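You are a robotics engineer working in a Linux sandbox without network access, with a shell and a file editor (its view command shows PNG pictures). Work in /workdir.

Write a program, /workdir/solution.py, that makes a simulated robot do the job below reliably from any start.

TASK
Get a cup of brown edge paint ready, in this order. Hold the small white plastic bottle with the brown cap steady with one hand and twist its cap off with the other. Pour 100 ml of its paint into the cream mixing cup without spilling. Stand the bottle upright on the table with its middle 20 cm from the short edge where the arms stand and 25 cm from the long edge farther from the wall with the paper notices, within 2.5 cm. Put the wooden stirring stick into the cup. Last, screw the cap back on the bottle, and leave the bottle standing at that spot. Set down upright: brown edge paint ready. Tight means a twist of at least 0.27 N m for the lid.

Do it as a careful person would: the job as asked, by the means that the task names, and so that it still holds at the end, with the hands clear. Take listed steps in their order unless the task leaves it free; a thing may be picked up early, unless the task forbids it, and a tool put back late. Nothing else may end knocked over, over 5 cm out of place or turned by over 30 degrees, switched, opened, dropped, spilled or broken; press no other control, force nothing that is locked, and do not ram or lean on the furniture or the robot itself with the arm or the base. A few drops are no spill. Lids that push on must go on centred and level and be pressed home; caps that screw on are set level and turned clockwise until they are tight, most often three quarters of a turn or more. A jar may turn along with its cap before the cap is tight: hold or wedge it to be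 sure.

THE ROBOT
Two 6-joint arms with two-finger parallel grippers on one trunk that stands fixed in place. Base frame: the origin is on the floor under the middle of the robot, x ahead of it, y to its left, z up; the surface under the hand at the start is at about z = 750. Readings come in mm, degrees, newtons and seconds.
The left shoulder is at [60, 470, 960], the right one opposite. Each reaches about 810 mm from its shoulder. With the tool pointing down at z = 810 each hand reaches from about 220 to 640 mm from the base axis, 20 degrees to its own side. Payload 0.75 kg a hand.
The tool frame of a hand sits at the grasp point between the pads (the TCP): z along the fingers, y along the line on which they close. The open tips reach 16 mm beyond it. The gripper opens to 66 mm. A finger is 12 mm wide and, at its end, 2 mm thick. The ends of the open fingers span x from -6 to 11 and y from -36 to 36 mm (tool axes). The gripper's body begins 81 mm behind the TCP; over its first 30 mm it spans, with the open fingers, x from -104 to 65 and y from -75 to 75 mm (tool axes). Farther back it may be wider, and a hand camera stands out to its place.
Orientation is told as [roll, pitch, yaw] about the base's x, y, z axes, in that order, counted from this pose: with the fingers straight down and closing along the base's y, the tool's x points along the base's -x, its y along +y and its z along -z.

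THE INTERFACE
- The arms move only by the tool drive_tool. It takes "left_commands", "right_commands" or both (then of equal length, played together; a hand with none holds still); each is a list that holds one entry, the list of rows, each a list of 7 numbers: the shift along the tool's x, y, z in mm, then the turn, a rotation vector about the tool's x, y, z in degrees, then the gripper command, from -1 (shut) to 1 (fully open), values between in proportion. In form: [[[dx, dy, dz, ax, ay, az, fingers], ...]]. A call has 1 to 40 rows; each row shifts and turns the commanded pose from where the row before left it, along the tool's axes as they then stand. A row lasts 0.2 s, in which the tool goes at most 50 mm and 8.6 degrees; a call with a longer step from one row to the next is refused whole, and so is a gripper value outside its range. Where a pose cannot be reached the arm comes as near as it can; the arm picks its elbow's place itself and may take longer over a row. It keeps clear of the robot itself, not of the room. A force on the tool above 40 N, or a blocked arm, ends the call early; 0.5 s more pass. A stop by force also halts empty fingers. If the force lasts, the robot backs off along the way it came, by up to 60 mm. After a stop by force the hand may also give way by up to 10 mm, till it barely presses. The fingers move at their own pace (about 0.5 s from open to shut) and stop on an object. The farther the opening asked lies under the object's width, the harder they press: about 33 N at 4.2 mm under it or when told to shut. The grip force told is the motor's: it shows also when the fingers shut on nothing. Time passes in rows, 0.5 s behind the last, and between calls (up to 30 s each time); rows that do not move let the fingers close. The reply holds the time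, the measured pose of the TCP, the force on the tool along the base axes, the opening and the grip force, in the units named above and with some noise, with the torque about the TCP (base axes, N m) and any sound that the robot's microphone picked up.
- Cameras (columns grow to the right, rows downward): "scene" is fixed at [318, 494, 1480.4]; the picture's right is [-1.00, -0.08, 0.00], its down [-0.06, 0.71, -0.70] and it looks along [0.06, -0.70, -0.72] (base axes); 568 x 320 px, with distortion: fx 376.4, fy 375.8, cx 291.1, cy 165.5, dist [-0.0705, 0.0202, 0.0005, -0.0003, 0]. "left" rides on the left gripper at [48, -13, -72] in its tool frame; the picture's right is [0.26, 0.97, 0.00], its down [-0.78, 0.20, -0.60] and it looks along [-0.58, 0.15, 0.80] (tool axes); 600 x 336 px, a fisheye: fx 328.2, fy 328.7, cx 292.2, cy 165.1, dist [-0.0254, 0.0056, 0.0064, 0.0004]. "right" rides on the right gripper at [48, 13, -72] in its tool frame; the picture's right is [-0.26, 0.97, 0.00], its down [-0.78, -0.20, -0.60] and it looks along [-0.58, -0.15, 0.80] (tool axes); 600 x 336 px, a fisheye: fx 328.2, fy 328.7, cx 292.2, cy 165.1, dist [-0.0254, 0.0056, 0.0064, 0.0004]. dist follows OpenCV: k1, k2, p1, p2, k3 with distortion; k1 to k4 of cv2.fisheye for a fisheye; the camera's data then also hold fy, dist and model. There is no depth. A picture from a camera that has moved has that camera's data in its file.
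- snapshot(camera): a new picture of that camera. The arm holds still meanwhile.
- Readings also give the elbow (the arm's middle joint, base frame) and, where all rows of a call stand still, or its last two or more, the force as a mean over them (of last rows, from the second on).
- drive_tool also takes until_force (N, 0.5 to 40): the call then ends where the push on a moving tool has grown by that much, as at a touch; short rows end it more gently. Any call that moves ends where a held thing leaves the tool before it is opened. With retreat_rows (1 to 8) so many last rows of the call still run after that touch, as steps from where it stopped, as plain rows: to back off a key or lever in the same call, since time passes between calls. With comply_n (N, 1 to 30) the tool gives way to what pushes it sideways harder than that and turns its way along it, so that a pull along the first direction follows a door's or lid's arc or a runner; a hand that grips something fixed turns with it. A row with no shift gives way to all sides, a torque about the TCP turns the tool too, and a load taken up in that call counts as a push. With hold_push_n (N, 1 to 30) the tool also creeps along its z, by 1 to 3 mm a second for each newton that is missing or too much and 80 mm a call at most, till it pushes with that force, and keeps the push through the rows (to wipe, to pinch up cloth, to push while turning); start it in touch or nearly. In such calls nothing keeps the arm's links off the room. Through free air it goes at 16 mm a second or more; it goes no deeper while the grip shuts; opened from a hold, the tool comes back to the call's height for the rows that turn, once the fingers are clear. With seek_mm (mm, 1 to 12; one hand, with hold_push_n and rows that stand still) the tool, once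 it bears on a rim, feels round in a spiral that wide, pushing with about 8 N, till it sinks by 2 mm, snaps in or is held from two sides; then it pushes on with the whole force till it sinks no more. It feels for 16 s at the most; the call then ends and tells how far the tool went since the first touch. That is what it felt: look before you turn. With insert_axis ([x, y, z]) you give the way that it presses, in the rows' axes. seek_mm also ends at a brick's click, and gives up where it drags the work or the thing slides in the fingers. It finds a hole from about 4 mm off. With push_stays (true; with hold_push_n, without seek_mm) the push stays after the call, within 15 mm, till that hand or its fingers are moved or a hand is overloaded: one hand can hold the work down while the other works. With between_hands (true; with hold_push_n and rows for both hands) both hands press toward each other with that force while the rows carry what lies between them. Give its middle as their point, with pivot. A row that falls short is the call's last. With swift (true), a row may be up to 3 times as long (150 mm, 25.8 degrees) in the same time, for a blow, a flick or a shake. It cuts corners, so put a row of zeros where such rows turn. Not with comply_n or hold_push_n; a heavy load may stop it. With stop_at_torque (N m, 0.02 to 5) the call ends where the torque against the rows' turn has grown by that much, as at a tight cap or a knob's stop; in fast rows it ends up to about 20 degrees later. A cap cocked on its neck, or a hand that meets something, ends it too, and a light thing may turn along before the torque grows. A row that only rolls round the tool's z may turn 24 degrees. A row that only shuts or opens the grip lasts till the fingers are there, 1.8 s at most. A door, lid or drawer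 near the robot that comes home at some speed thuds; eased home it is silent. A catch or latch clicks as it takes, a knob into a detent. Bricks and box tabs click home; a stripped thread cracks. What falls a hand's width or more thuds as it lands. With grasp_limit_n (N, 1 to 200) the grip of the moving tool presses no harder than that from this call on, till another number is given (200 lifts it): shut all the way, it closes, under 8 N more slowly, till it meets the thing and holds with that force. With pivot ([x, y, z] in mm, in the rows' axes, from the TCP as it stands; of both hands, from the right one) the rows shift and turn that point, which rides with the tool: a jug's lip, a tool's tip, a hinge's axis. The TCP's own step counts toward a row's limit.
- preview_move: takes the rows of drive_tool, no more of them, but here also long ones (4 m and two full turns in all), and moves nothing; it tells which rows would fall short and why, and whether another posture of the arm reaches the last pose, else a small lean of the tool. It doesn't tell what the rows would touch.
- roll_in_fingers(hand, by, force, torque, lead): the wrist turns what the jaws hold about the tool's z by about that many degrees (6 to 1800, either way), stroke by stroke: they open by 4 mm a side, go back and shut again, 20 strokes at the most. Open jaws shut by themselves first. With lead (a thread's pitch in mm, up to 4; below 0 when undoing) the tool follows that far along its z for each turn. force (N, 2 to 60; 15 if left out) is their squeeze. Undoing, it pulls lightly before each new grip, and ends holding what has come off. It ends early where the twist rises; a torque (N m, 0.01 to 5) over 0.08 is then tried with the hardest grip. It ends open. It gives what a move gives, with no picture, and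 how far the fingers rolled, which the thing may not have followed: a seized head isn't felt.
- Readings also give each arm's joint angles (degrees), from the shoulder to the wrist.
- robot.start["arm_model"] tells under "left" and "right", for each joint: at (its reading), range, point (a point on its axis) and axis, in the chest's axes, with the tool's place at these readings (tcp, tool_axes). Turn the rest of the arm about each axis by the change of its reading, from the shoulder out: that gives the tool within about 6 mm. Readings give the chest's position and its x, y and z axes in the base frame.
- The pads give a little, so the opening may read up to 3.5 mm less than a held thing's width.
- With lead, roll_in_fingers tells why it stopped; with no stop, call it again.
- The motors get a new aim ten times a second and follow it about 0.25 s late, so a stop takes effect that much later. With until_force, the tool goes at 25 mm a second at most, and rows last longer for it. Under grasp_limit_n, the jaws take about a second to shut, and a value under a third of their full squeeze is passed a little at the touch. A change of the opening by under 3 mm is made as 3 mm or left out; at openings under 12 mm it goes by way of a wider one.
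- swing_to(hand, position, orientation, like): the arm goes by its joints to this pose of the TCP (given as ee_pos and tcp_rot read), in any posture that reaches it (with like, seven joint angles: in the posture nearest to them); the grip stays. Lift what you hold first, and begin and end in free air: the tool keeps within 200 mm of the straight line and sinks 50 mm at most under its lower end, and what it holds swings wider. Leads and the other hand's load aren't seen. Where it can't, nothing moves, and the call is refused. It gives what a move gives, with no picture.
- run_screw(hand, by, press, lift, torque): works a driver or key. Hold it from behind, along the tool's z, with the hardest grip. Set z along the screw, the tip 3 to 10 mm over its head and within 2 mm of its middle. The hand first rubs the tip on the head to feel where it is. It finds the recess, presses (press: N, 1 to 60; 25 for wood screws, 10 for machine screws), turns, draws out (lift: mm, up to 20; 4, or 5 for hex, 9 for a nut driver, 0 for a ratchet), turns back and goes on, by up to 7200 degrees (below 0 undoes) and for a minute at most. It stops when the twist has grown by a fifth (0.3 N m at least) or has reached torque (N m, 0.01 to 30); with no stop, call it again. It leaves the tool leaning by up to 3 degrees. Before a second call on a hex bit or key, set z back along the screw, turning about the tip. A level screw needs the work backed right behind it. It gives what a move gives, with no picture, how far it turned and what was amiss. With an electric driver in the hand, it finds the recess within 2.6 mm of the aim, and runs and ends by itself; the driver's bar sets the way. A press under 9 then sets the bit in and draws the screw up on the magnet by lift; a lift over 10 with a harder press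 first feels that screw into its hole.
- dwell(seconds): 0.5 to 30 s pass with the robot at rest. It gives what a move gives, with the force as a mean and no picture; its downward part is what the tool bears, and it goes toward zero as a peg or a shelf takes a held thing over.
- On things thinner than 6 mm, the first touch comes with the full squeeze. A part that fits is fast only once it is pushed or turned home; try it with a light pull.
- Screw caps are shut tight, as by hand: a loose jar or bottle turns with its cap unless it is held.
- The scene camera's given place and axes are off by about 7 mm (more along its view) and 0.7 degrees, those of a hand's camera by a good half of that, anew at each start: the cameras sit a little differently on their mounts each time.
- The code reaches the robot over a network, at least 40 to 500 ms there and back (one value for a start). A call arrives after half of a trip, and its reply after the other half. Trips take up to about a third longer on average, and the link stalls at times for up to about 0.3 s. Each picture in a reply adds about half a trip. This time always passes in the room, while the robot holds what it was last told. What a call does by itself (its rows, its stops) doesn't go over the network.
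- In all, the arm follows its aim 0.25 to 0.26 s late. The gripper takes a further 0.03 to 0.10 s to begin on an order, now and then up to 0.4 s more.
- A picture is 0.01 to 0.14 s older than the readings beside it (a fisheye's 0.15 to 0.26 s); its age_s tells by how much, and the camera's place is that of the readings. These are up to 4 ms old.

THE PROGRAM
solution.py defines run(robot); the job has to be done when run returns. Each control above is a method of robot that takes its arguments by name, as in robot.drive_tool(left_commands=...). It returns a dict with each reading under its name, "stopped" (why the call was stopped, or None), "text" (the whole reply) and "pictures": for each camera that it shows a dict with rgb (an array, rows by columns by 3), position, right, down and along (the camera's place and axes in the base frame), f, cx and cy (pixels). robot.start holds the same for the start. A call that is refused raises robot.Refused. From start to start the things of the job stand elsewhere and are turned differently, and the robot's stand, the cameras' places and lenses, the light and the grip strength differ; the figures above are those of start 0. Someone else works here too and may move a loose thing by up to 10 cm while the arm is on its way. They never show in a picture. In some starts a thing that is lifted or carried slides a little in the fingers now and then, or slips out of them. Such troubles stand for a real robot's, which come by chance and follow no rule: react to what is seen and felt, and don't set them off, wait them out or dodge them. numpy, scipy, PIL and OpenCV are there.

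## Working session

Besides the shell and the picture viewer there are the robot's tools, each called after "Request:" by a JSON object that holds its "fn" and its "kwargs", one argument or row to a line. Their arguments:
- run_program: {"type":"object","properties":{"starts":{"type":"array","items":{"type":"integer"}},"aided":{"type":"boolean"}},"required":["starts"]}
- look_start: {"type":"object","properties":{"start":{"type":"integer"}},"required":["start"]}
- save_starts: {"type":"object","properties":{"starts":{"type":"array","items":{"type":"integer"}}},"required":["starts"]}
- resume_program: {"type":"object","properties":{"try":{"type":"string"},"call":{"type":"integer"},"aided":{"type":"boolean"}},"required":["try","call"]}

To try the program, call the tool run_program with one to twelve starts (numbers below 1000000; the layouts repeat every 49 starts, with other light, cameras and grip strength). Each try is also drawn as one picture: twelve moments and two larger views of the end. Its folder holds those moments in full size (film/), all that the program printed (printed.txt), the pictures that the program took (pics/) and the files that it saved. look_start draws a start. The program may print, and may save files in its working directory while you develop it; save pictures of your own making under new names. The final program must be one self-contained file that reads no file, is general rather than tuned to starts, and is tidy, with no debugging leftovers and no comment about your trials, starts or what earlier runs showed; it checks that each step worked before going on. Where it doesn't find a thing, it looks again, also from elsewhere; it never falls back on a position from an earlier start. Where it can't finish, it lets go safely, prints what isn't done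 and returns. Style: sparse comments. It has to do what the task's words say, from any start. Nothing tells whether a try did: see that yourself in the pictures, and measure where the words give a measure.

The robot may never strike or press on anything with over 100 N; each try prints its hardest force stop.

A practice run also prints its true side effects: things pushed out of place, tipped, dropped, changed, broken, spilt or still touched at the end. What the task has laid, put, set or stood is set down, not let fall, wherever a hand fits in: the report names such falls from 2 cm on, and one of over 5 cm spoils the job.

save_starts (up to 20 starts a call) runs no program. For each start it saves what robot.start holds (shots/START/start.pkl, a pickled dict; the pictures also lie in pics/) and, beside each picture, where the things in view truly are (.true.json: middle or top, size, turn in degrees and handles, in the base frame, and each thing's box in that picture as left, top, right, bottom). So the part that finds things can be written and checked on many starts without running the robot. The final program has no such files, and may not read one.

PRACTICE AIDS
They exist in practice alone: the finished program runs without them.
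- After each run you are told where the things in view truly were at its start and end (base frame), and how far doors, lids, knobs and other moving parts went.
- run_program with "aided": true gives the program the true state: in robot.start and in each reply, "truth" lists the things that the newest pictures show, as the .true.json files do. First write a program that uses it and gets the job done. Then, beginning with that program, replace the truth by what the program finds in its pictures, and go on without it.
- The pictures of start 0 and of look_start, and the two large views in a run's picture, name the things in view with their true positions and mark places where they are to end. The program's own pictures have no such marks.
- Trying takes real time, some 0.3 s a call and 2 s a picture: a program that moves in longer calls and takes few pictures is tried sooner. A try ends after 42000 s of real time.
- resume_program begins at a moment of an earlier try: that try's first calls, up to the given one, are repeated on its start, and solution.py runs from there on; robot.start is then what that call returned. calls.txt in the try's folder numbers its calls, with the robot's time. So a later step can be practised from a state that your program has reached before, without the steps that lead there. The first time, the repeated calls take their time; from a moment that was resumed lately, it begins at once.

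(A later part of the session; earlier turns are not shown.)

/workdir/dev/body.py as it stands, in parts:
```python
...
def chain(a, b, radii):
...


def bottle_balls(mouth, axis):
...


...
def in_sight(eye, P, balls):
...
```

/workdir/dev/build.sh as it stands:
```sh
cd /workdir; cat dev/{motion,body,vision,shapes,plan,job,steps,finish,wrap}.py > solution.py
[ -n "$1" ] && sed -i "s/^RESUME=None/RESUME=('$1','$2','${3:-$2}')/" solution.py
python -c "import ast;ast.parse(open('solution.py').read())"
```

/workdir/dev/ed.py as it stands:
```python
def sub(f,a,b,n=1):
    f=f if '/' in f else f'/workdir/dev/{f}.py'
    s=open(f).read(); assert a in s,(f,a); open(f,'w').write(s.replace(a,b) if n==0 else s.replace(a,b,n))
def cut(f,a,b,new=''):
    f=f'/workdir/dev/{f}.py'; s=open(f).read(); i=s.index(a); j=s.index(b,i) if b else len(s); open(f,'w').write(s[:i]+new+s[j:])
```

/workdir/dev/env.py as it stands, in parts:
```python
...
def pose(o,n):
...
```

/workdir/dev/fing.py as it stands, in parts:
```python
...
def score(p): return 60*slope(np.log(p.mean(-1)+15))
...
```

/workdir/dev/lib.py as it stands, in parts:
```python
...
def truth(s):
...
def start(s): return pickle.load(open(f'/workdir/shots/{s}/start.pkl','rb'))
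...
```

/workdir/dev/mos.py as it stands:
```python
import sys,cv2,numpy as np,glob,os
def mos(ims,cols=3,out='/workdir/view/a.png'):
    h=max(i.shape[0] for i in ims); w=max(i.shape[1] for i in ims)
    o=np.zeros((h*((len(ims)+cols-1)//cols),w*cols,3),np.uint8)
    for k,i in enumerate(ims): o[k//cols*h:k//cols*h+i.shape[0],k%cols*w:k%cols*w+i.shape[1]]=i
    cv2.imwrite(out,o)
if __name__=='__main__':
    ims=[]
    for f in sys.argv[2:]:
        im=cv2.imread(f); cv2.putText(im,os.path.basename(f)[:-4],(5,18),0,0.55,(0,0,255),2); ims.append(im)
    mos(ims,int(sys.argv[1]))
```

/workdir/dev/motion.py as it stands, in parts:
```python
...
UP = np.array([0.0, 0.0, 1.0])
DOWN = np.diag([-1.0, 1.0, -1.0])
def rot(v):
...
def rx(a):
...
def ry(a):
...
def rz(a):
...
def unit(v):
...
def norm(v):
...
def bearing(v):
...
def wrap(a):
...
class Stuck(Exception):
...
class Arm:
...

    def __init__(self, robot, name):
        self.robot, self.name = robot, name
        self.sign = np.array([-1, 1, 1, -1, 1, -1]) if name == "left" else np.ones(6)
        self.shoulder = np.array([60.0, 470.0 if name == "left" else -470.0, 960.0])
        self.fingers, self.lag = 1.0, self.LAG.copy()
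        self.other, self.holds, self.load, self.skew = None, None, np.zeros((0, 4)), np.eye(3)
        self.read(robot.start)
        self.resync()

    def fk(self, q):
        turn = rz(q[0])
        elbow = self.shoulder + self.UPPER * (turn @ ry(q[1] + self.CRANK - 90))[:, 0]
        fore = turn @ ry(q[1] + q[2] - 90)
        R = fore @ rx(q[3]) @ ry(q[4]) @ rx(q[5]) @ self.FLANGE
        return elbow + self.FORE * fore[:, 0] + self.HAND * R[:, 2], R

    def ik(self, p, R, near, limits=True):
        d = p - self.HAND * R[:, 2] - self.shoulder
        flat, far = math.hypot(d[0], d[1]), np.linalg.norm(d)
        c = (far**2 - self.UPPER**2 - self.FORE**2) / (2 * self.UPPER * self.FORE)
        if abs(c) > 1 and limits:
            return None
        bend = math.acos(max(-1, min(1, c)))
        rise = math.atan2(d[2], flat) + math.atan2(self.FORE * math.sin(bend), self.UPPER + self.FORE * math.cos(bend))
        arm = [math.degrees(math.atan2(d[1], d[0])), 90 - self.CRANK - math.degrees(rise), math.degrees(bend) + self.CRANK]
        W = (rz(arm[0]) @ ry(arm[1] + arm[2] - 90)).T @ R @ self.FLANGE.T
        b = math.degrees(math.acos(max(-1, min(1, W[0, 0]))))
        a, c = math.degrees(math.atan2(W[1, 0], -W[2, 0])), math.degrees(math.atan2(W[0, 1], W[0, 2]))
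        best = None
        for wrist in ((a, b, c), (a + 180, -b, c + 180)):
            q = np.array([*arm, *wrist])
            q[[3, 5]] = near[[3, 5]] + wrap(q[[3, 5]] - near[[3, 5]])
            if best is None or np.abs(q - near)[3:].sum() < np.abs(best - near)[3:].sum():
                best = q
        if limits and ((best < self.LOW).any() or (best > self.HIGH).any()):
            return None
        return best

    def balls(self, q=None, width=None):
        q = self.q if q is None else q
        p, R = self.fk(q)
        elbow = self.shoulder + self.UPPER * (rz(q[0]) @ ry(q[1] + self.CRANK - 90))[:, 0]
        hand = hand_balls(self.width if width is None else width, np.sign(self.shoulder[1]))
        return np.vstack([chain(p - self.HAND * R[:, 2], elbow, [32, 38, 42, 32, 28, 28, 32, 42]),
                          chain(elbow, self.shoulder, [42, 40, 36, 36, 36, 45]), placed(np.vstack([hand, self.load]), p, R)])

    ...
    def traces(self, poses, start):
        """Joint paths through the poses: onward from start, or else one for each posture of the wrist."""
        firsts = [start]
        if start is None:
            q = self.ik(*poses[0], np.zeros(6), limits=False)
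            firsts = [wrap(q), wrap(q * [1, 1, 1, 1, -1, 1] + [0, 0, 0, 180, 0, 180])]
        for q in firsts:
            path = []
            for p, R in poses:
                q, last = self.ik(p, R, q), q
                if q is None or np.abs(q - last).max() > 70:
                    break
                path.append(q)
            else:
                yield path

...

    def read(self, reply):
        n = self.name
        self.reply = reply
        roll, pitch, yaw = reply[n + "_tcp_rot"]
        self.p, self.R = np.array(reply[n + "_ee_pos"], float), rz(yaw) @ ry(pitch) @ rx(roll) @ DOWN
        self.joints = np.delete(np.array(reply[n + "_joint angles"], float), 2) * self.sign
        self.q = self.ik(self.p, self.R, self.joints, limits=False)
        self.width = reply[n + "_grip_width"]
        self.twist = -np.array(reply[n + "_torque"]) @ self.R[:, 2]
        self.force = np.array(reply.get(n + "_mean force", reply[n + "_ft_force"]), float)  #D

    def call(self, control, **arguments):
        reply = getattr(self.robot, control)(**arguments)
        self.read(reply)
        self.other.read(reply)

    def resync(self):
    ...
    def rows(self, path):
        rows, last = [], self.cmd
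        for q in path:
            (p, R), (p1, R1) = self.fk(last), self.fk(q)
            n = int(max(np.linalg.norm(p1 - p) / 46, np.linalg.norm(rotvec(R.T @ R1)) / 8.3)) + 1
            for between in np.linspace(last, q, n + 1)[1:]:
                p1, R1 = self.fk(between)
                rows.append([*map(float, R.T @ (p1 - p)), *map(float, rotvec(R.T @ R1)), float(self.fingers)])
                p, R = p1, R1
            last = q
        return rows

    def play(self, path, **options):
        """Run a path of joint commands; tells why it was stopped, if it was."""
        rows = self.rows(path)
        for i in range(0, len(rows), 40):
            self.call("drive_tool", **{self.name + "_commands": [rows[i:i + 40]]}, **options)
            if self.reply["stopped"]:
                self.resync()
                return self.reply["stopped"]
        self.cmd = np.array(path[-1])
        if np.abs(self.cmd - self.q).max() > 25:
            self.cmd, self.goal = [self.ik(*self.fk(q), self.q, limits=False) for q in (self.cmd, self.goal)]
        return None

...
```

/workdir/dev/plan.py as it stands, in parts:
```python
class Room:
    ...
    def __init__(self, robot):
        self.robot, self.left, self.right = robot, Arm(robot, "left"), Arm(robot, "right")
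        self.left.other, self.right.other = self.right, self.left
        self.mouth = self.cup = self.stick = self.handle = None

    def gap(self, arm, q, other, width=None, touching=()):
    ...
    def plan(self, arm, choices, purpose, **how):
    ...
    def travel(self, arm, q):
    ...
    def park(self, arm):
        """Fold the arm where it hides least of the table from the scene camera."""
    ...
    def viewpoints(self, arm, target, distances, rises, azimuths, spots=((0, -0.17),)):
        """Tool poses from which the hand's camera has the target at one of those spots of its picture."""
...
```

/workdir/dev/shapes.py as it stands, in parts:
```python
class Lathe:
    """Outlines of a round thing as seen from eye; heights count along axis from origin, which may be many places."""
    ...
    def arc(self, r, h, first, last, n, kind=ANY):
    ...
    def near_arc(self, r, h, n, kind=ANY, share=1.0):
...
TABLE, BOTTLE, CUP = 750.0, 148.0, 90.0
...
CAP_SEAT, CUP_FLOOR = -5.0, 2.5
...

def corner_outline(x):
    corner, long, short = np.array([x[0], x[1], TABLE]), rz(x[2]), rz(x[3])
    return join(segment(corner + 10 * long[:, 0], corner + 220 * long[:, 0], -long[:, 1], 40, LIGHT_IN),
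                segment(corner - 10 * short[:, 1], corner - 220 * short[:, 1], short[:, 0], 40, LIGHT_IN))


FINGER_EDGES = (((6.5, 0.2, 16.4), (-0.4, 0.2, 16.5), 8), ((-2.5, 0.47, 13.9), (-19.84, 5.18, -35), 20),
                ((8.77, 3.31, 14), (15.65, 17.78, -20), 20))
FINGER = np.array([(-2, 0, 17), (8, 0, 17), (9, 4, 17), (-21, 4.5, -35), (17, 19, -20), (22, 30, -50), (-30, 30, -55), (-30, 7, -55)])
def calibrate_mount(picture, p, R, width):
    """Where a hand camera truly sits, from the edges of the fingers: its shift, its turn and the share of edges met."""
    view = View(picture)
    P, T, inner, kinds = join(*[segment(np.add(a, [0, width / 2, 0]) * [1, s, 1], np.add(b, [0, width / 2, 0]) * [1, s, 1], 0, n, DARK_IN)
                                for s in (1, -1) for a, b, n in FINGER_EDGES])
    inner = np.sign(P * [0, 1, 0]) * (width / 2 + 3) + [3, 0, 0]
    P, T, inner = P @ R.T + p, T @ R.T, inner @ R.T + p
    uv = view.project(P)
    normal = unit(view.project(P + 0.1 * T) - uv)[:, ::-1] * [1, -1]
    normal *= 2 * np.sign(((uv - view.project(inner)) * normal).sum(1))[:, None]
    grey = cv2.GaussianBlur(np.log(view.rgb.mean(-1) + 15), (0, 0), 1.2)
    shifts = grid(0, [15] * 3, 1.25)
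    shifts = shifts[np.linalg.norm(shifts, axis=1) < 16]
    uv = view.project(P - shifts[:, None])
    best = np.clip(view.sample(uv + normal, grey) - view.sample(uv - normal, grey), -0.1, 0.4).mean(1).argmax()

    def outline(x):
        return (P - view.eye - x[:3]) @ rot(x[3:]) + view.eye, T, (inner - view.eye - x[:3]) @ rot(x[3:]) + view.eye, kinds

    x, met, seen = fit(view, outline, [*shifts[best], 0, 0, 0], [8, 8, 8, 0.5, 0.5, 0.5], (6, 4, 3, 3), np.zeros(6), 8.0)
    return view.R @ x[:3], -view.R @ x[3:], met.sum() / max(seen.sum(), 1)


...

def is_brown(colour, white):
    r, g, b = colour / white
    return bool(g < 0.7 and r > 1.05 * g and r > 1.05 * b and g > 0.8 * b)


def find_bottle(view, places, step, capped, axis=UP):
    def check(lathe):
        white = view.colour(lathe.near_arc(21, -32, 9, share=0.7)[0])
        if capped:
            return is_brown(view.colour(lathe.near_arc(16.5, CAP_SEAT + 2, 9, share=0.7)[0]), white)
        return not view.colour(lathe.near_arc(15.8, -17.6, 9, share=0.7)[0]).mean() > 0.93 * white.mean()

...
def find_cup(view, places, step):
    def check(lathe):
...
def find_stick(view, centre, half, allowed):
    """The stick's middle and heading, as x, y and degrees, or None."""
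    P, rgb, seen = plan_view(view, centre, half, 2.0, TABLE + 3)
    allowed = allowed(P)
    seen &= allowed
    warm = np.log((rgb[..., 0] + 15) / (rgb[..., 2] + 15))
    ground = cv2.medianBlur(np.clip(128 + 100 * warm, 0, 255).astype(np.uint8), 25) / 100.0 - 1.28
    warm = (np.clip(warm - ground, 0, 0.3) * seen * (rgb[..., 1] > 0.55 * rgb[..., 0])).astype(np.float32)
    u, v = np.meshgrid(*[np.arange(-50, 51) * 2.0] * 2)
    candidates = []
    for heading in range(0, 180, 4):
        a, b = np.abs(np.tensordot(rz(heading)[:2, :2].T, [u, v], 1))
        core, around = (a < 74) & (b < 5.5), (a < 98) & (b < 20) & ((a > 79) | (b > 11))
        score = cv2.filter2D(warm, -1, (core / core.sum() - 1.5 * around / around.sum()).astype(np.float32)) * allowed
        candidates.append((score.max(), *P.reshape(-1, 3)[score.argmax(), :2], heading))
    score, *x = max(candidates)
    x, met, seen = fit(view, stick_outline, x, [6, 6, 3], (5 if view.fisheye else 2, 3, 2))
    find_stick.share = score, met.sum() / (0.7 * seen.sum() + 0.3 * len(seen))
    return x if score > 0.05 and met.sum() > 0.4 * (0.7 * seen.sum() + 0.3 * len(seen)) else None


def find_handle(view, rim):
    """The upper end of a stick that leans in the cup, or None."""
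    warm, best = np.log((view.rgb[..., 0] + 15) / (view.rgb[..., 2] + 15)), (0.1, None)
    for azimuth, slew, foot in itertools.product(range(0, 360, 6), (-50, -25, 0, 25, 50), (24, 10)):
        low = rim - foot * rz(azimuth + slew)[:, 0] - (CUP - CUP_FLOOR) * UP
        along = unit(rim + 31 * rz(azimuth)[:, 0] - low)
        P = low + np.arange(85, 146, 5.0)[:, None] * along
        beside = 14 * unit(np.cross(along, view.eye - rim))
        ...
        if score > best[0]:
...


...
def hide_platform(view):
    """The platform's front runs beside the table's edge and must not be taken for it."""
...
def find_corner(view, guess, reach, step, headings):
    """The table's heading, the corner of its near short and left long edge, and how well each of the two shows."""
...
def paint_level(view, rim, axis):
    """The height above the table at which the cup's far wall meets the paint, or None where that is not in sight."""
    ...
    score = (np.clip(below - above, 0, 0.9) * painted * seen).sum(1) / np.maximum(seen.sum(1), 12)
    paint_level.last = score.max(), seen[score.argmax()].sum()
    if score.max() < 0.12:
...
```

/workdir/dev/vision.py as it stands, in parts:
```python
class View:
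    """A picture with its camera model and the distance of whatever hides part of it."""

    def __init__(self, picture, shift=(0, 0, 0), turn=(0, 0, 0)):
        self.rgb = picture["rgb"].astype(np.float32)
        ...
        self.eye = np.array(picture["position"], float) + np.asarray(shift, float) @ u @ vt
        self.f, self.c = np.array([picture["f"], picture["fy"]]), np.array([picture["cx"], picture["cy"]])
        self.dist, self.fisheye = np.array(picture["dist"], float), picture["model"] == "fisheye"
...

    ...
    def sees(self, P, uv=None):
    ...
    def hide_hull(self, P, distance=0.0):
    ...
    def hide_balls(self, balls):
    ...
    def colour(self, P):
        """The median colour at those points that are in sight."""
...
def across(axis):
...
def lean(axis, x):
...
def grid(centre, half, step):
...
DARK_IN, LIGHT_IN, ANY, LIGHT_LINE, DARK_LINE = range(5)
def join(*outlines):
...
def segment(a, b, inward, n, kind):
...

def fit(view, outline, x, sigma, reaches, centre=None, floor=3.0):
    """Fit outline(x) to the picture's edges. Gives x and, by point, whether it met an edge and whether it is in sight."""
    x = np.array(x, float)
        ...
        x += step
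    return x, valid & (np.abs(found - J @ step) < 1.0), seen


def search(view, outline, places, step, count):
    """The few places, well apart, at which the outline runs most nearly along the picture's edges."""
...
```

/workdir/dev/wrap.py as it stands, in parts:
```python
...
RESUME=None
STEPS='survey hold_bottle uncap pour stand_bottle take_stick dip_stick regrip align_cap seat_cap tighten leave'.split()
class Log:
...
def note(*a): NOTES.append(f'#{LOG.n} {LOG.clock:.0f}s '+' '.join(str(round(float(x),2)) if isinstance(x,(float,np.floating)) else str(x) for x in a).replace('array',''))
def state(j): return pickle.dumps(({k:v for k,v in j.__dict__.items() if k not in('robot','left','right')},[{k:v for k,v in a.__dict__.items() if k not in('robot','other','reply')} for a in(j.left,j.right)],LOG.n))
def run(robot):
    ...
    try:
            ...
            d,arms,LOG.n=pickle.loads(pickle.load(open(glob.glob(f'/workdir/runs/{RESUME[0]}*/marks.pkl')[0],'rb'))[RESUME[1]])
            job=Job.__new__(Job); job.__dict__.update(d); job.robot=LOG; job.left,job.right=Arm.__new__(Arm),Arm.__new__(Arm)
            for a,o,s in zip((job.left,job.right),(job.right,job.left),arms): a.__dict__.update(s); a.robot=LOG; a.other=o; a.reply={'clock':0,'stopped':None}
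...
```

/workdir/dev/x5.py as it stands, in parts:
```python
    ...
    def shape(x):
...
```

```bash
cd /workdir/dev; cat > /tmp/e1.py <<'E'
import sys; sys.path.insert(0,'/workdir/dev')
from ed import *
cut('motion','    def __init__(self, robot, name):','    def balls(', '''    def __init__(self, robot, name):
        self.robot, self.name = robot, name
        self.sign = np.array([-1, 1, 1, -1, 1, -1]) if name == "left" else np.ones(6)
        self.shoulder = np.array([60.0, 470.0 if name == "left" else -470.0, 960.0])
        self.fingers, self.lag, self.offset = 1.0, self.LAG.copy(), np.zeros(6)
        self.other, self.holds, self.load = None, None, np.zeros((0, 4))
        self.read(robot.start)
        self.resync()

    def forward(self, q):
        turn = rz(q[0])
        elbow = self.shoulder + self.UPPER * (turn @ ry(q[1] + self.CRANK - 90))[:, 0]
        fore = turn @ ry(q[1] + q[2] - 90)
        R = fore @ rx(q[3]) @ ry(q[4]) @ rx(q[5]) @ self.FLANGE
        return elbow + self.FORE * fore[:, 0] + self.HAND * R[:, 2], R

    def inverse(self, p, R, near):
        d = p - self.HAND * R[:, 2] - self.shoulder
        bend = math.acos(max(-1, min(1, (d @ d - self.UPPER**2 - self.FORE**2) / (2 * self.UPPER * self.FORE))))
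        rise = math.atan2(d[2], math.hypot(d[0], d[1])) + math.atan2(self.FORE * math.sin(bend), self.UPPER + self.FORE * math.cos(bend))
        arm = [bearing(d), 90 - self.CRANK - math.degrees(rise), math.degrees(bend) + self.CRANK]
        W = (rz(arm[0]) @ ry(arm[1] + arm[2] - 90)).T @ R @ self.FLANGE.T
        b = math.degrees(math.acos(max(-1, min(1, W[0, 0]))))
        a, c = math.degrees(math.atan2(W[1, 0], -W[2, 0])), math.degrees(math.atan2(W[0, 1], W[0, 2]))
        wrists = np.array([(a, b, c), (a + 180, -b, c + 180)])
        wrists[:, ::2] = near[3::2] + wrap(wrists[:, ::2] - near[3::2])
        return np.r_[arm, wrists[np.abs(wrists - near[3:]).sum(1).argmin()]]

    def fk(self, q):
        """The tool's true pose at these joint readings, which are off by self.offset."""
        return self.forward(q + self.offset)

    def ik(self, p, R, near):
        q = self.inverse(p, R, near + self.offset) - self.offset
        return q if (q > self.LOW).all() and (q < self.HIGH).all() else None

''')
sub('motion','q = self.ik(*poses[0], np.zeros(6), limits=False)','q = self.inverse(*poses[0], np.zeros(6))')
cut('motion','    def read(self, reply):','    def call(','''    def read(self, reply):
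        roll, pitch, yaw = reply[self.name + "_tcp_rot"]
        joints = np.delete(np.array(reply[self.name + "_joint angles"], float), 2) * self.sign
        self.q = self.inverse(np.array(reply[self.name + "_ee_pos"], float), rz(yaw) @ ry(pitch) @ rx(roll) @ DOWN, joints)
        self.p, self.R = self.fk(self.q)
        self.reply, self.width = reply, reply[self.name + "_grip_width"]
        self.twist = -np.array(reply[self.name + "_torque"]) @ self.R[:, 2]
        self.force = np.array(reply.get(self.name + "_mean force", reply[self.name + "_ft_force"]), float)  #D

''')
sub('motion','(p, R), (p1, R1) = self.fk(last), self.fk(q)','(p, R), (p1, R1) = self.forward(last), self.forward(q)')
sub('motion','''            for between in np.linspace(last, q, n + 1)[1:]:
                p1, R1 = self.fk(between)''','''            for step in np.linspace(last, q, n + 1)[1:]:
                p1, R1 = self.forward(step)''')
sub('motion','[self.ik(*self.fk(q), self.q, limits=False) for q in (self.cmd, self.goal)]','[self.inverse(*self.forward(q), self.q) for q in (self.cmd, self.goal)]')

cut('vision','    def __init__(self, picture, shift','        self.f, self.c','''    def __init__(self, picture, camera):
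        self.camera, self.rgb = camera, picture["rgb"].astype(np.float32)
        self.grey = np.log(self.rgb.mean(-1) + 20)
        self.size = np.array(self.rgb.shape[1::-1])
        u, _, vt = np.linalg.svd([picture["right"], picture["down"], picture["along"]])
        self.eye, self.R = np.array(picture["position"], float), u @ vt
''')
sub('vision','''def fit(view, outline, x, sigma, reaches, centre=None, floor=3.0):
    """Fit outline(x) to the picture's edges. Gives x and, by point, whether it met an edge and whether it is in sight."""''',
'''Fit = collections.namedtuple("Fit", "x met share spread")


def fit(view, outline, x, sigma, reaches, centre=None, floor=3.0):
    """Fit outline(x) to the picture's edges. Gives x, the points that met an edge, their share and the covariance of x."""''')
sub('vision','''    return x, valid & (np.abs(found - J @ step) < 1.0), seen
''','''    met = valid & (np.abs(found - J @ step) < 1.0)
    return Fit(x, met, met.sum() / (0.7 * seen.sum() + 0.3 * len(seen)), np.linalg.inv(J.T * (w / 9) @ J + np.diag(0.01 / sigma**2)))
''')

sub('shapes','''    """Where a hand camera truly sits, from the edges of the fingers: its shift, its turn and the share of edges met."""
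    view = View(picture)''','''    """A hand camera's true place and axes in the tool frame, from the edges of the fingers."""
    view = View(picture, None)''')
cut('shapes','    x, met, seen = fit(view, outline, [*shifts[best]','def is_brown','''    x = fit(view, outline, [*shifts[best], 0, 0, 0], [8, 8, 8, 0.5, 0.5, 0.5], (6, 4, 3, 3), np.zeros(6), 8.0).x
    return (view.eye + x[:3] - p) @ R, view.R @ rot(-x[3:]) @ R


Sighting = collections.namedtuple("Sighting", "place axis share spread")


def find_round(view, outline, places, step, axis, check):
    """Where a round thing's outline fits best, or None."""
    best = None
    sigma = [20, 20, np.ptp(places[:, 2]) / 2 + (4.0 if view.fisheye else 0.3), *[2.5 if view.fisheye else 0.5] * 2]
    for place in search(view, lambda P: outline(Lathe(P, axis, view.eye)), places, step, 5):
        pixels, sight = step * view.f[0] / norm(place - view.eye), Lathe(place, axis, view.eye).sight
        x, _, share, spread = fit(view, lambda x: outline(Lathe(x[:3], lean(axis, x[3:]), view.eye, sight)), [*place, 0, 0],
                                  sigma, (max(3, round(1.5 * pixels)), 3, 2, 2))
        if share > (best.share if best else 0.5) and check(Lathe(x[:3], lean(axis, x[3:]), view.eye)):
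            best = Sighting(x[:3], lean(axis, x[3:]), share, spread)
    return best


''')
cut('shapes','    x, met, seen = fit(view, stick_outline','def find_handle','''    found = fit(view, stick_outline, x, [6, 6, 3], (5 if view.fisheye else 2, 3, 2))
    find_stick.share = score, found.share  #D
    return found.x if score > 0.05 and found.share > 0.4 else None


''')
sub('shapes','    paint_level.last = score.max(), seen[score.argmax()].sum()','    paint_level.last = score.max(), seen[score.argmax()].sum()  #D')
E
python /tmp/e1.py
cat > /tmp/a.py <<'E'
PARTS=['motion','body','vision','shapes']; exec(open('/workdir/dev/env.py').read())
st=start(13); p,R=pose(st,'left'); e,A=calibrate_mount(st['pictures']['left'],p,R,66)
print(e,A*100)
exec(''.join(open(f'/workdir/dev/old/v1/{n}.py').read() for n in PARTS))
v=View(st['pictures']['left'],*calibrate_mount(st['pictures']['left'],p,R,66)[:2]); print((v.eye-p)@R, v.R@R*100)
E
python /tmp/a.py; ls ../runs/020_start7/pics | head -30; python notes.py 020_start7 | head -30
```

```text
[ 47.85 -13.97 -72.55] [[ 25.49  96.7   -0.52]
 [-77.55  20.12 -59.85]
 [-57.76  15.66  80.11]]
[ 47.85 -13.97 -72.55] [[ 25.49  96.7   -0.52]
 [-77.55  20.12 -59.85]
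 [-57.76  15.66  80.11]]
000_left.json
000_left.png
000_right.json
000_right.png
000_scene.json
000_scene.png
001_scene.json
001_scene.png
002_scene.json
002_scene.png
004_left.json
004_left.png
006_left.json
006_left.png
009_right.json
009_right.png
012_scene.json
012_scene.png
014_right.json
014_right.png
017_scene.json
017_scene.png
020_right.json
020_right.png
022_scene.json
022_scene.png
025_right.json
025_right.png
028_scene.json
028_scene.png
>> /workdir/runs/020_start7
#0 0s ===== survey
   T bottle[301, -144, 824]/0 cup[484, 10, 795]/0 stick[345, 10, 752]/0 lid[301, -144, 893]/0
#1 0s seek bottle False [ 312.12 -140.09 897.98]
#2 0s seek cup False [493.24 13.55 839.93]
#2 0s plan look 2 gap 50 [-48. 18. 85. -27. 86. -56.]
#4 4s corner [202.41 170.87 -0.26 0.16] 40 40
#4 4s plan look 7 gap 50 [-50. 23. 101. -24. 74. -31.]
#6 6s corner [202.5 168.18 -1.05 -0.58] 34 40
#6 6s scene corner ((0.6889100229871745), ([213.59, 160.31, 750. ]), ([66.8 , 12.13], dtype=float32))
#6 6s ===== hold_bottle
#6 6s plan the cap 1 gap 40 [53. 17. 99. 0. 64. 32.]
#10 14s seek bottle False [ 312.17 -140.16 897.97]
#10 14s plan the cap 3 gap 40 [53. 17. 99. 0. 64. 32.]
#14 22s seek bottle False [ 312.09 -140.1 897.97]
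#14 22s plan the cap 3 gap 40 [53. 17. 99. 0. 64. 32.]
#18 31s seek bottle False [ 312.14 -140.19 897.97]
#18 31s plan the cap 3 gap 40 [53. 17. 99. 0. 64. 32.]
#22 42s seek bottle False [ 312.05 -140.18 897.96]
#22 42s plan the cap 3 gap 40 [53. 17. 99. 0. 64. 32.]
#26 50s seek bottle False [ 312.1 -140.08 897.97]
#26 50s plan the cap 3 gap 40 [53. 17. 99. 0. 64. 32.]
#30 59s seek bottle False [ 312.12 -140.18 897.97]
#30 59s Traceback (most recent call last):
 File "solution.py", line 1618, in run
 r=getattr(job,step)()
 File "solution.py", line 1182, in hold_bottle
 self.reach_cap((0, 15, 30, 45), close=False)
 ~~~~~~~~~~~~~~^^^^^^^^^^^^^^^^^^^^^^^^^^^^^^
 File "solution.py", line 1133, in reach_cap
```

```bash
cd /workdir/dev; cat > job.py <<'E'


class Estimate:
    """A Kalman filter for each arm's joint and camera offsets, the scene camera's error and the places of fixed things."""

    HAND = [1, 0.7, 1.2, 2.3, 2.3, 2.8, 0.4, 0.4, 0.4]
    SIGMA = {"left": HAND, "right": HAND, "scene": [7, 7, 9, 0.7, 0.7, 0.7], "bottle": [300, 300], "cup": [300, 300], "table": [300, 300, 60]}

    def __init__(self):
        ends = itertools.accumulate(map(len, self.SIGMA.values()))
        self.part = {name: slice(end - len(sigma), end) for end, (name, sigma) in zip(ends, self.SIGMA.items())}
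        self.P = np.diag(np.concatenate(list(self.SIGMA.values())) ** 2)
        self.x = np.zeros(len(self.P))

    def __getitem__(self, name):
        return self.x[self.part[name]]

    def loosen(self, name, share=1.0):
        self.P[self.part[name], self.part[name]] += np.diag(share * np.array(self.SIGMA[name])) ** 2

    def update(self, misfit, noise, gate=28):
        """Take in a measurement whose misfit(state) is zero but for noise, unless it is too unlikely."""
        x = self.x
        for _ in range(3):
            r = misfit(x)
            H = np.stack([(misfit(x + 0.01 * e) - r) / 0.01 for e in np.eye(len(x))], 1)
            weight, surprise = np.linalg.inv(H @ self.P @ H.T + noise), H @ (x - self.x) - r
            gain = self.P @ H.T @ weight
            x = self.x + gain @ surprise
        self.last = surprise, surprise @ weight @ surprise  #D
        if surprise @ weight @ surprise > gate:
            return False
        keep = np.eye(len(x)) - gain @ H
        self.x, self.P = x, keep @ self.P @ keep.T + gain @ noise @ gain.T
        return True


class Watch(Room):
    """Finds the things and the table's spot, and keeps their places up to date."""

    HEIGHT = {"bottle": TABLE + BOTTLE, "cup": TABLE + CUP}

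    def __init__(self, robot):
        super().__init__(robot)
        pictures = robot.start["pictures"]
        scene = View(pictures["scene"], "scene")
        self.known, self.scene, self.shifts = Estimate(), (scene.eye, scene.R), 0
        self.capped, self.faults = True, []
        for arm in self.arms.values():
            arm.camera = calibrate_mount(pictures[arm.name], arm.p, arm.R, arm.width)

    def camera_pose(self, camera, state):
        error = state[self.known.part[camera]]
        if camera == "scene":
            return self.scene[0] + error[:3], self.scene[1] @ rot(error[3:])
        arm = self.arms[camera]
        p, R = arm.forward(arm.q + error[:6])
        R = R @ rot(error[6:])
        return p + R @ arm.camera[0], arm.camera[1] @ R.T

    def look(self, camera, cap=False):
        view = View(self.robot.snapshot(camera=camera)["pictures"][camera], camera)
        view.eye, view.R = self.camera_pose(camera, self.known.x)
        for arm in self.arms.values():
            if arm.name == camera:
                hide_hand(view, arm, arm.p, arm.R, cap)
                self.known.loosen(camera, 0.03)
            else:
                view.hide_balls(arm.balls()[:-len(arm.load) if arm.holds == "bottle" else None])
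        return view

    def learn(self, view, name, misfit, noise):
        """Take in a sighting with its misfit(eye, turn, place), and set the view right; gives the turn that this took."""
        def under(state):
            eye, R = self.camera_pose(view.camera, state)
            return misfit(eye, R.T @ view.R, state[self.known.part[name]])

        taken = self.known.update(under, noise)
        note("learn", view.camera, name, taken, self.known.last[0].round(1), round(self.known.last[1], 1))  #D
        if not taken and name != "table":
            self.shifts += 1
            self.known.loosen(name)
            self.known.update(under, noise)
        for arm in self.arms.values():
            arm.offset = self.known[arm.name][:6].copy()
            arm.p, arm.R = arm.fk(arm.q)
        before = view.R
        view.eye, view.R = self.camera_pose(view.camera, self.known.x)
        return view.R.T @ before

    def learn_round(self, view, name, found):
        """Take in a sighting of the standing bottle or cup; gives it as seen from the corrected view."""
        ray = found.place - view.eye
        noise = found.spread + np.diag([*[0.8 + 0.002 * norm(ray)] * 3, *[0.6 if view.fisheye else 3] * 2]) ** 2
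        noise[:3, :3] += np.outer(ray, ray) * 0.012**2

        def misfit(eye, turn, place):
            return np.r_[eye + turn @ ray - [*place, self.HEIGHT[name]], np.degrees(np.array(across(UP)) @ turn @ found.axis)]

        turn = self.learn(view, name, misfit, noise)
        if name == "cup" or self.cup is not None:
            self.cup = np.r_[self.known["cup"], self.HEIGHT["cup"]]
        if name == "bottle":
            self.mouth = np.r_[self.known["bottle"], self.HEIGHT["bottle"]]
        return found._replace(place=view.eye + turn @ ray, axis=turn @ found.axis)

    def learn_corner(self, view, found):
        rays = corner_points(found.x) - view.eye

        def misfit(eye, turn, table):
            turned = rays @ turn.T
            corner, long, short = eye + turned * (TABLE - eye[2]) / turned[:, 2:]
            return np.r_[corner[:2] - table[:2], bearing(long - corner) - table[2], bearing(short - corner) + 90 - table[2]]

        self.learn(view, "table", misfit, found.spread + np.diag([*[0.8 + 0.003 * norm(rays[0])] * 2, 0.3, 0.3]) ** 2)

    def field(self, arm):
        """What the hand's camera has in sight, in the tool frame."""
        view = View(self.robot.start["pictures"][arm.name], arm.name)
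        view.eye, view.R = arm.camera
        hide_hand(view, arm, np.zeros(3), np.eye(3))
        return view

    def peer(self, arm, poses, points, unlike=()):
        """Look from the one of those poses that shows most of the points and is turned well away from those in unlike."""
        field, other, choices = self.field(arm), arm.other.balls(), []
        for p, R in poses:
            seen = field.sees((points - p) @ R) & in_sight(p + R @ field.eye, points, other)
            likeness = sum(max(0, np.trace(R.T @ used) - 1) for used in unlike)
            choices.append((80 - 80 * seen.mean() + 25 * likeness, [(p, R)], None))
        self.travel(arm, self.plan(arm, choices, "look", need=25, want=50)[0][0])
        return self.look(arm.name)

    def views(self, arm):
        """The scene camera's view, then that of the hand from one place after another."""
        yield self.look("scene")
        for place in ((420, -60), (350, 80), (560, 60), (560, -140), (340, -200)):
            try:
                target = np.array([*place, TABLE + 50])
                yield self.peer(arm, self.viewpoints(arm, target, (300, 360), (60, 75), range(0, 360, 30)), grid(target, [120, 120, 0], 40))
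            except Stuck:
                continue

    def spot_bottle(self, view, near=(475, -30), reach=340):
        found = find_bottle(view, grid([*near[:2], TABLE + BOTTLE], [reach, reach, 0], 5), 5, self.capped)
        return found and self.learn_round(view, "bottle", found)

    def spot_cup(self, view, near=(475, -30), reach=340, share=0.5):
        found = find_cup(view, grid([*near[:2], TABLE + CUP], [reach, reach, 0], 5), 5)
        return found and found.share > share and self.learn_round(view, "cup", found)

    def spot_stick(self, view, near=(450, -30), reach=380):
        view.hide_balls(bottle_balls(self.mouth, UP))
        view.hide_balls(chain(self.cup - 15 * UP, self.cup - 65 * UP, [36, 33, 30]))
        found = find_stick(view, near, reach, lambda P: self.on_table(P, 0, 600))
        self.stick = self.stick if found is None else found
        return found is not None

    def seek(self, name, arm):
        if not any(getattr(self, "spot_" + name)(view) for view in self.views(arm)):
            raise Stuck(f"the {name} is not to be found")

    def cup_moved(self, view=None):
        """Whether the view shows that the cup was shifted, or None if it does not show the cup."""
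        before = self.cup
        return norm(self.cup - before) > 8 if self.spot_cup(view or self.look("scene"), self.cup, 130, 0.65) else None

    def sight_bottle(self, arm, reach):
        """Measure the standing bottle from close by."""
        view = self.look(arm.name)
        for half, high, step in ((min(reach, 10), 4, 2), (min(reach, 36), 9, 3), (reach, 5, 5))[:1 + (reach > 10) + (reach > 36)]:
            found = find_bottle(view, grid(self.mouth, [half, half, high], step), step, self.capped)
            if found and (found.share > 0.65 or half == reach):
                break
        if found:
            found = self.learn_round(view, "bottle", found)
            self.mouth = found.place
            note("sight", arm.name, self.mouth, np.degrees(found[1][:2]), round(found.share, 2), "tool", (found[0] - arm.p) @ arm.R, "dq", arm.offset.round(1))  #D
        return bool(found)

    def calibrate(self, arm):
        """Look at bottle and cup from several sides, which tells how far the arm's readings are off."""
        used = []
        for _ in range(VIEWS):
            points = np.vstack([grid(self.mouth - 60 * UP, [30, 30, 70], [30, 30, 70]), grid(self.cup - 40 * UP, [35, 35, 45], [35, 35, 45])])
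            poses = self.viewpoints(arm, points.mean(0), (240, 320), (35, 50, 65), range(0, 360, 30), ((0, -0.25),))
            view = self.peer(arm, poses, points, used)
            used.append(arm.R)
            self.spot_cup(view, self.cup, 130, 0.6)
            self.spot_bottle(view, self.mouth, 130)
            note("dq", arm.offset.round(1), np.sqrt(np.diag(self.known.P))[self.known.part[arm.name]][:6].round(1))  #D

    def find_table(self):
        for guess in ((230, 130), (240, -10), (330, 230)):
            corner, heading = np.array([*guess, TABLE]), 0
            for distance in (330, 210, 210):
                # From over the table, the shelf below it stays out of sight.
                poses = self.viewpoints(self.left, corner + rz(heading) @ [25, -35, 0], [distance], [89], [0], ((0, -0.17), (0, 0.1)))
                view = self.peer(self.left, poses, corner_outline([*corner[:2], heading, heading])[0])
                hide_platform(view)
                heading, place, _ = find_corner(view, corner, 200, 5.0, np.arange(-60, 61, 1.5))
                found = fit(view, corner_outline, [*place[:2], heading, heading], [10, 10, 3, 3], (10, 6, 3, 2), floor=6.0)
                note("corner", found.x, found.met[:40].sum(), found.met[40:].sum())  #D
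                if found.met.reshape(2, -1).sum(1).min() < 10:
                    break
                if distance < 300 and norm(found.x[:2] - corner[:2]) < 25:
                    return self.learn_corner(view, found)
                corner, heading = np.array([*found.x[:2], TABLE]), found.x[2:].mean()
        raise Stuck("the table's corner is not to be found")

    def survey(self):
        for _ in range(3):
            self.known, self.shifts = Estimate(), 0
            self.seek("bottle", self.right)
            self.seek("cup", self.left)
            self.calibrate(self.left)
            self.find_table()
            self.park(self.left)
            self.calibrate(self.right)
            self.park(self.right)
            view = self.look("scene")
            self.spot_cup(view, self.cup, 130, 0.65)
            self.spot_bottle(view, self.mouth, 130)
            note("survey", self.mouth, self.cup, self.known["table"], self.spot(), self.shifts)  #D
            # A thing that was shifted meanwhile may have been taken for an error of the arm.
            if not self.shifts or VIEWS > 3:
                break

    def table(self):
        return np.r_[self.known["table"][:2], TABLE], rz(self.known["table"][2])

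    def on_table(self, P, margin, width):
        corner, R = self.table()
        u, v = np.moveaxis((P - corner) @ R, -1, 0)[:2]
        return (u > margin) & (v < -margin) & (v > -width)

    def spot(self):
        corner, R = self.table()
        return corner + R @ [200, -250, BOTTLE]


VIEWS = 5


def hide_hand(view, arm, p, R, but_cap=False):
    for side in (1, -1):
        view.hide_hull((FINGER + [0, arm.width / 2, 0]) * [1, side, 1] @ R.T + p)
    if arm.holds == "cap" and not but_cap:
        lathe = Lathe(p + R @ arm.load[0, :3], R[:, 2], view.eye)
        view.hide_hull(np.vstack([lathe.arc(17.5, h, 0, 2 * np.pi, 20)[0] for h in (-8.5, 8.5)]))
E
cat > /tmp/e2.py <<'E'
import sys; sys.path.insert(0,'/workdir/dev')
from ed import *
sub('plan','''        self.left.other, self.right.other = self.right, self.left
''','''        self.left.other, self.right.other = self.right, self.left
        self.arms = {"left": self.left, "right": self.right}
''')
cut('shapes','def corner_outline(x):','FINGER_EDGES','''def corner_points(x):
    """The table's corner, and a point on its long and on its short edge."""
    return np.array([x[0], x[1], TABLE]) + [0 * UP, 220 * rz(x[2])[:, 0], -220 * rz(x[3])[:, 1]]


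def corner_outline(x):
    corner, *ends = corner_points(x)
    return join(*[segment(corner + (end - corner) / 22, end, unit(other - corner), 40, LIGHT_IN) for end, other in (ends, ends[::-1])])


''')
sub('shapes','''        white = view.colour(lathe.near_arc(21, -32, 9, share=0.7)[0])
        if capped:
            return is_brown(view.colour(lathe.near_arc(16.5, CAP_SEAT + 2, 9, share=0.7)[0]), white)''','''        white = view.colour(lathe.arc(23, -35, -1, 1, 9)[0])
        if capped:
            return any(is_brown(view.colour(lathe.arc(r, CAP_SEAT + h, -1, 1, 9)[0]), white) for r, h in ((16.5, 2), (10, 8)))''')
sub('wrap',"if k not in('robot','left','right')}","if k not in('robot','left','right','arms')}")
sub('wrap',"job.left,job.right=Arm.__new__(Arm),Arm.__new__(Arm)","job.left,job.right=Arm.__new__(Arm),Arm.__new__(Arm); job.arms=dict(left=job.left,right=job.right)")
sub('wrap',"STEPS='survey hold","STEPS='survey'.split() or 'survey hold")
E
python /tmp/e2.py; bash build.sh; sed -n 1,200p /dev/null; python - <<'E'
import json
from lib import *
for s in range(49):
    T=truth(s); t=T.get('steel table')
    print(s,[round(v) for v in T['brown paint bottle']['centre'][:2]],[round(v) for v in T['mixing cup']['centre'][:2]],[round(v) for v in T['stirring stick']['centre'][:2]],round(T['stirring stick']['yaw']),t and ([round(v) for v in t['top'][:2]],t['yaw']),end=' | ' if s%2==0 else '\n')
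E
```

```text
0 [400, -135] [480, -2] [256, 54] 70 ([830, -220], -90.0) | 1 [456, -69] [620, 62] [418, 0] -5 ([830, -220], -90.0)
2 [449, -83] [411, 148] [254, 102] -39 ([830, -170], -90.0) | 3 [391, -115] [492, -7] [280, 51] -69 ([830, -270], -90.0)
4 [343, -45] [402, 68] [286, 100] 19 ([830, -170], -90.0) | 5 [378, -8] [474, 25] [279, 87] -144 ([830, -220], -90.0)
6 [497, -129] [539, -27] [280, 69] -45 ([830, -220], -90.0) | 7 [301, -144] [484, 10] [345, 10] 158 ([830, -220], -90.0)
8 [420, -61] [504, 149] [349, 73] 142 ([880, -170], -90.0) | 9 [367, -65] [591, -82] [353, 70] 154 ([880, -220], -90.0)
10 [383, -108] [558, 114] [427, 165] 154 ([830, -170], -90.0) | 11 [309, -221] [511, -94] [346, 121] 144 ([830, -220], -90.0)
12 [419, -143] [398, 4] [249, -85] -73 ([830, -220], -90.0) | 13 [368, -91] [514, 28] [250, -113] -88 ([830, -270], -90.0)
14 [420, -157] [453, 43] [240, 23] 75 ([830, -220], -90.0) | 15 [307, -112] [384, 34] [266, 78] -140 ([830, -220], -90.0)
16 [512, -105] [583, -4] [323, 89] -82 ([830, -220], -90.0) | 17 [355, -64] [493, -109] [261, 78] 49 ([830, -220], -90.0)
18 [475, -149] [588, -53] [346, -78] -6 ([830, -270], -90.0) | 19 [486, -56] [381, 75] [245, 1] -65 ([830, -170], -90.0)
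20 [565, -102] [570, 101] [299, -2] 38 None | 21 [305, -244] [568, -48] [369, -68] -165 ([830, -270], -90.0)
22 [407, -119] [558, -101] [338, 65] 11 ([880, -220], -90.0) | 23 [483, -147] [438, 86] [311, -13] -118 ([880, -220], -90.0)
24 [433, -209] [518, 61] [347, -83] 45 ([880, -270], -90.0) | 25 [363, -204] [409, 17] [314, -23] 125 ([830, -270], -90.0)
26 [336, -233] [552, -2] [255, -45] 25 ([830, -270], -90.0) | 27 [511, -54] [628, 26] [329, 9] -40 ([830, -220], -90.0)
28 [523, -122] [452, 20] [283, -12] 178 ([830, -220], -90.0) | 29 [404, -79] [623, 16] [361, 85] -165 ([830, -270], -90.0)
30 [430, -122] [563, 116] [283, 56] 160 ([830, -220], -90.0) | 31 [501, -72] [553, 125] [299, 156] -13 ([830, -170], -90.0)
32 [353, -64] [519, -4] [245, 24] 46 ([830, -220], -90.0) | 33 [351, -265] [449, -18] [350, -152] 120 ([880, -270], -90.0)
34 [356, -167] [507, -62] [238, 95] -111 ([830, -220], -90.0) | 35 [416, -177] [530, 42] [377, 4] 63 ([830, -270], -90.0)
36 [414, -121] [492, 25] [296, -141] 51 ([880, -270], -90.0) | 37 [315, -207] [572, -57] [361, -20] 9 ([830, -220], -90.0)
38 [515, -70] [617, 123] [324, 109] -73 ([830, -170], -90.0) | 39 [483, -170] [563, -2] [277, -9] 46 ([830, -270], -90.0)
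40 [467, 7] [584, 129] [327, 40] -153 ([880, -170], -90.0) | 41 [457, -98] [541, 2] [353, 102] 40 ([830, -220], -90.0)
42 [424, -77] [532, 85] [338, 111] -164 ([830, -220], -90.0) | 43 [424, -109] [521, 59] [436, 117] -84 ([880, -170], -90.0)
44 [298, -211] [555, -79] [249, -67] 110 ([830, -220], -90.0) | 45 [441, -35] [627, 95] [442, 91] 106 ([830, -170], -90.0)
46 [559, 11] [637, 190] [384, -103] -22 ([955, 148], -45.0) | 47 [418, -179] [530, 18] [293, 44] -85 ([830, -270], -90.0)
48 [409, -125] [634, 25] [361, 53] 47 ([830, -270], -90.0) | 
```

```bash
cd /workdir/dev; python - <<'E'
from ed import *
sub('job','self.known, self.shifts = Estimate(), 0\n','self.known, self.shifts, self.cup = Estimate(), 0, None\n')
E
bash build.sh
```

```text
(no output)
```

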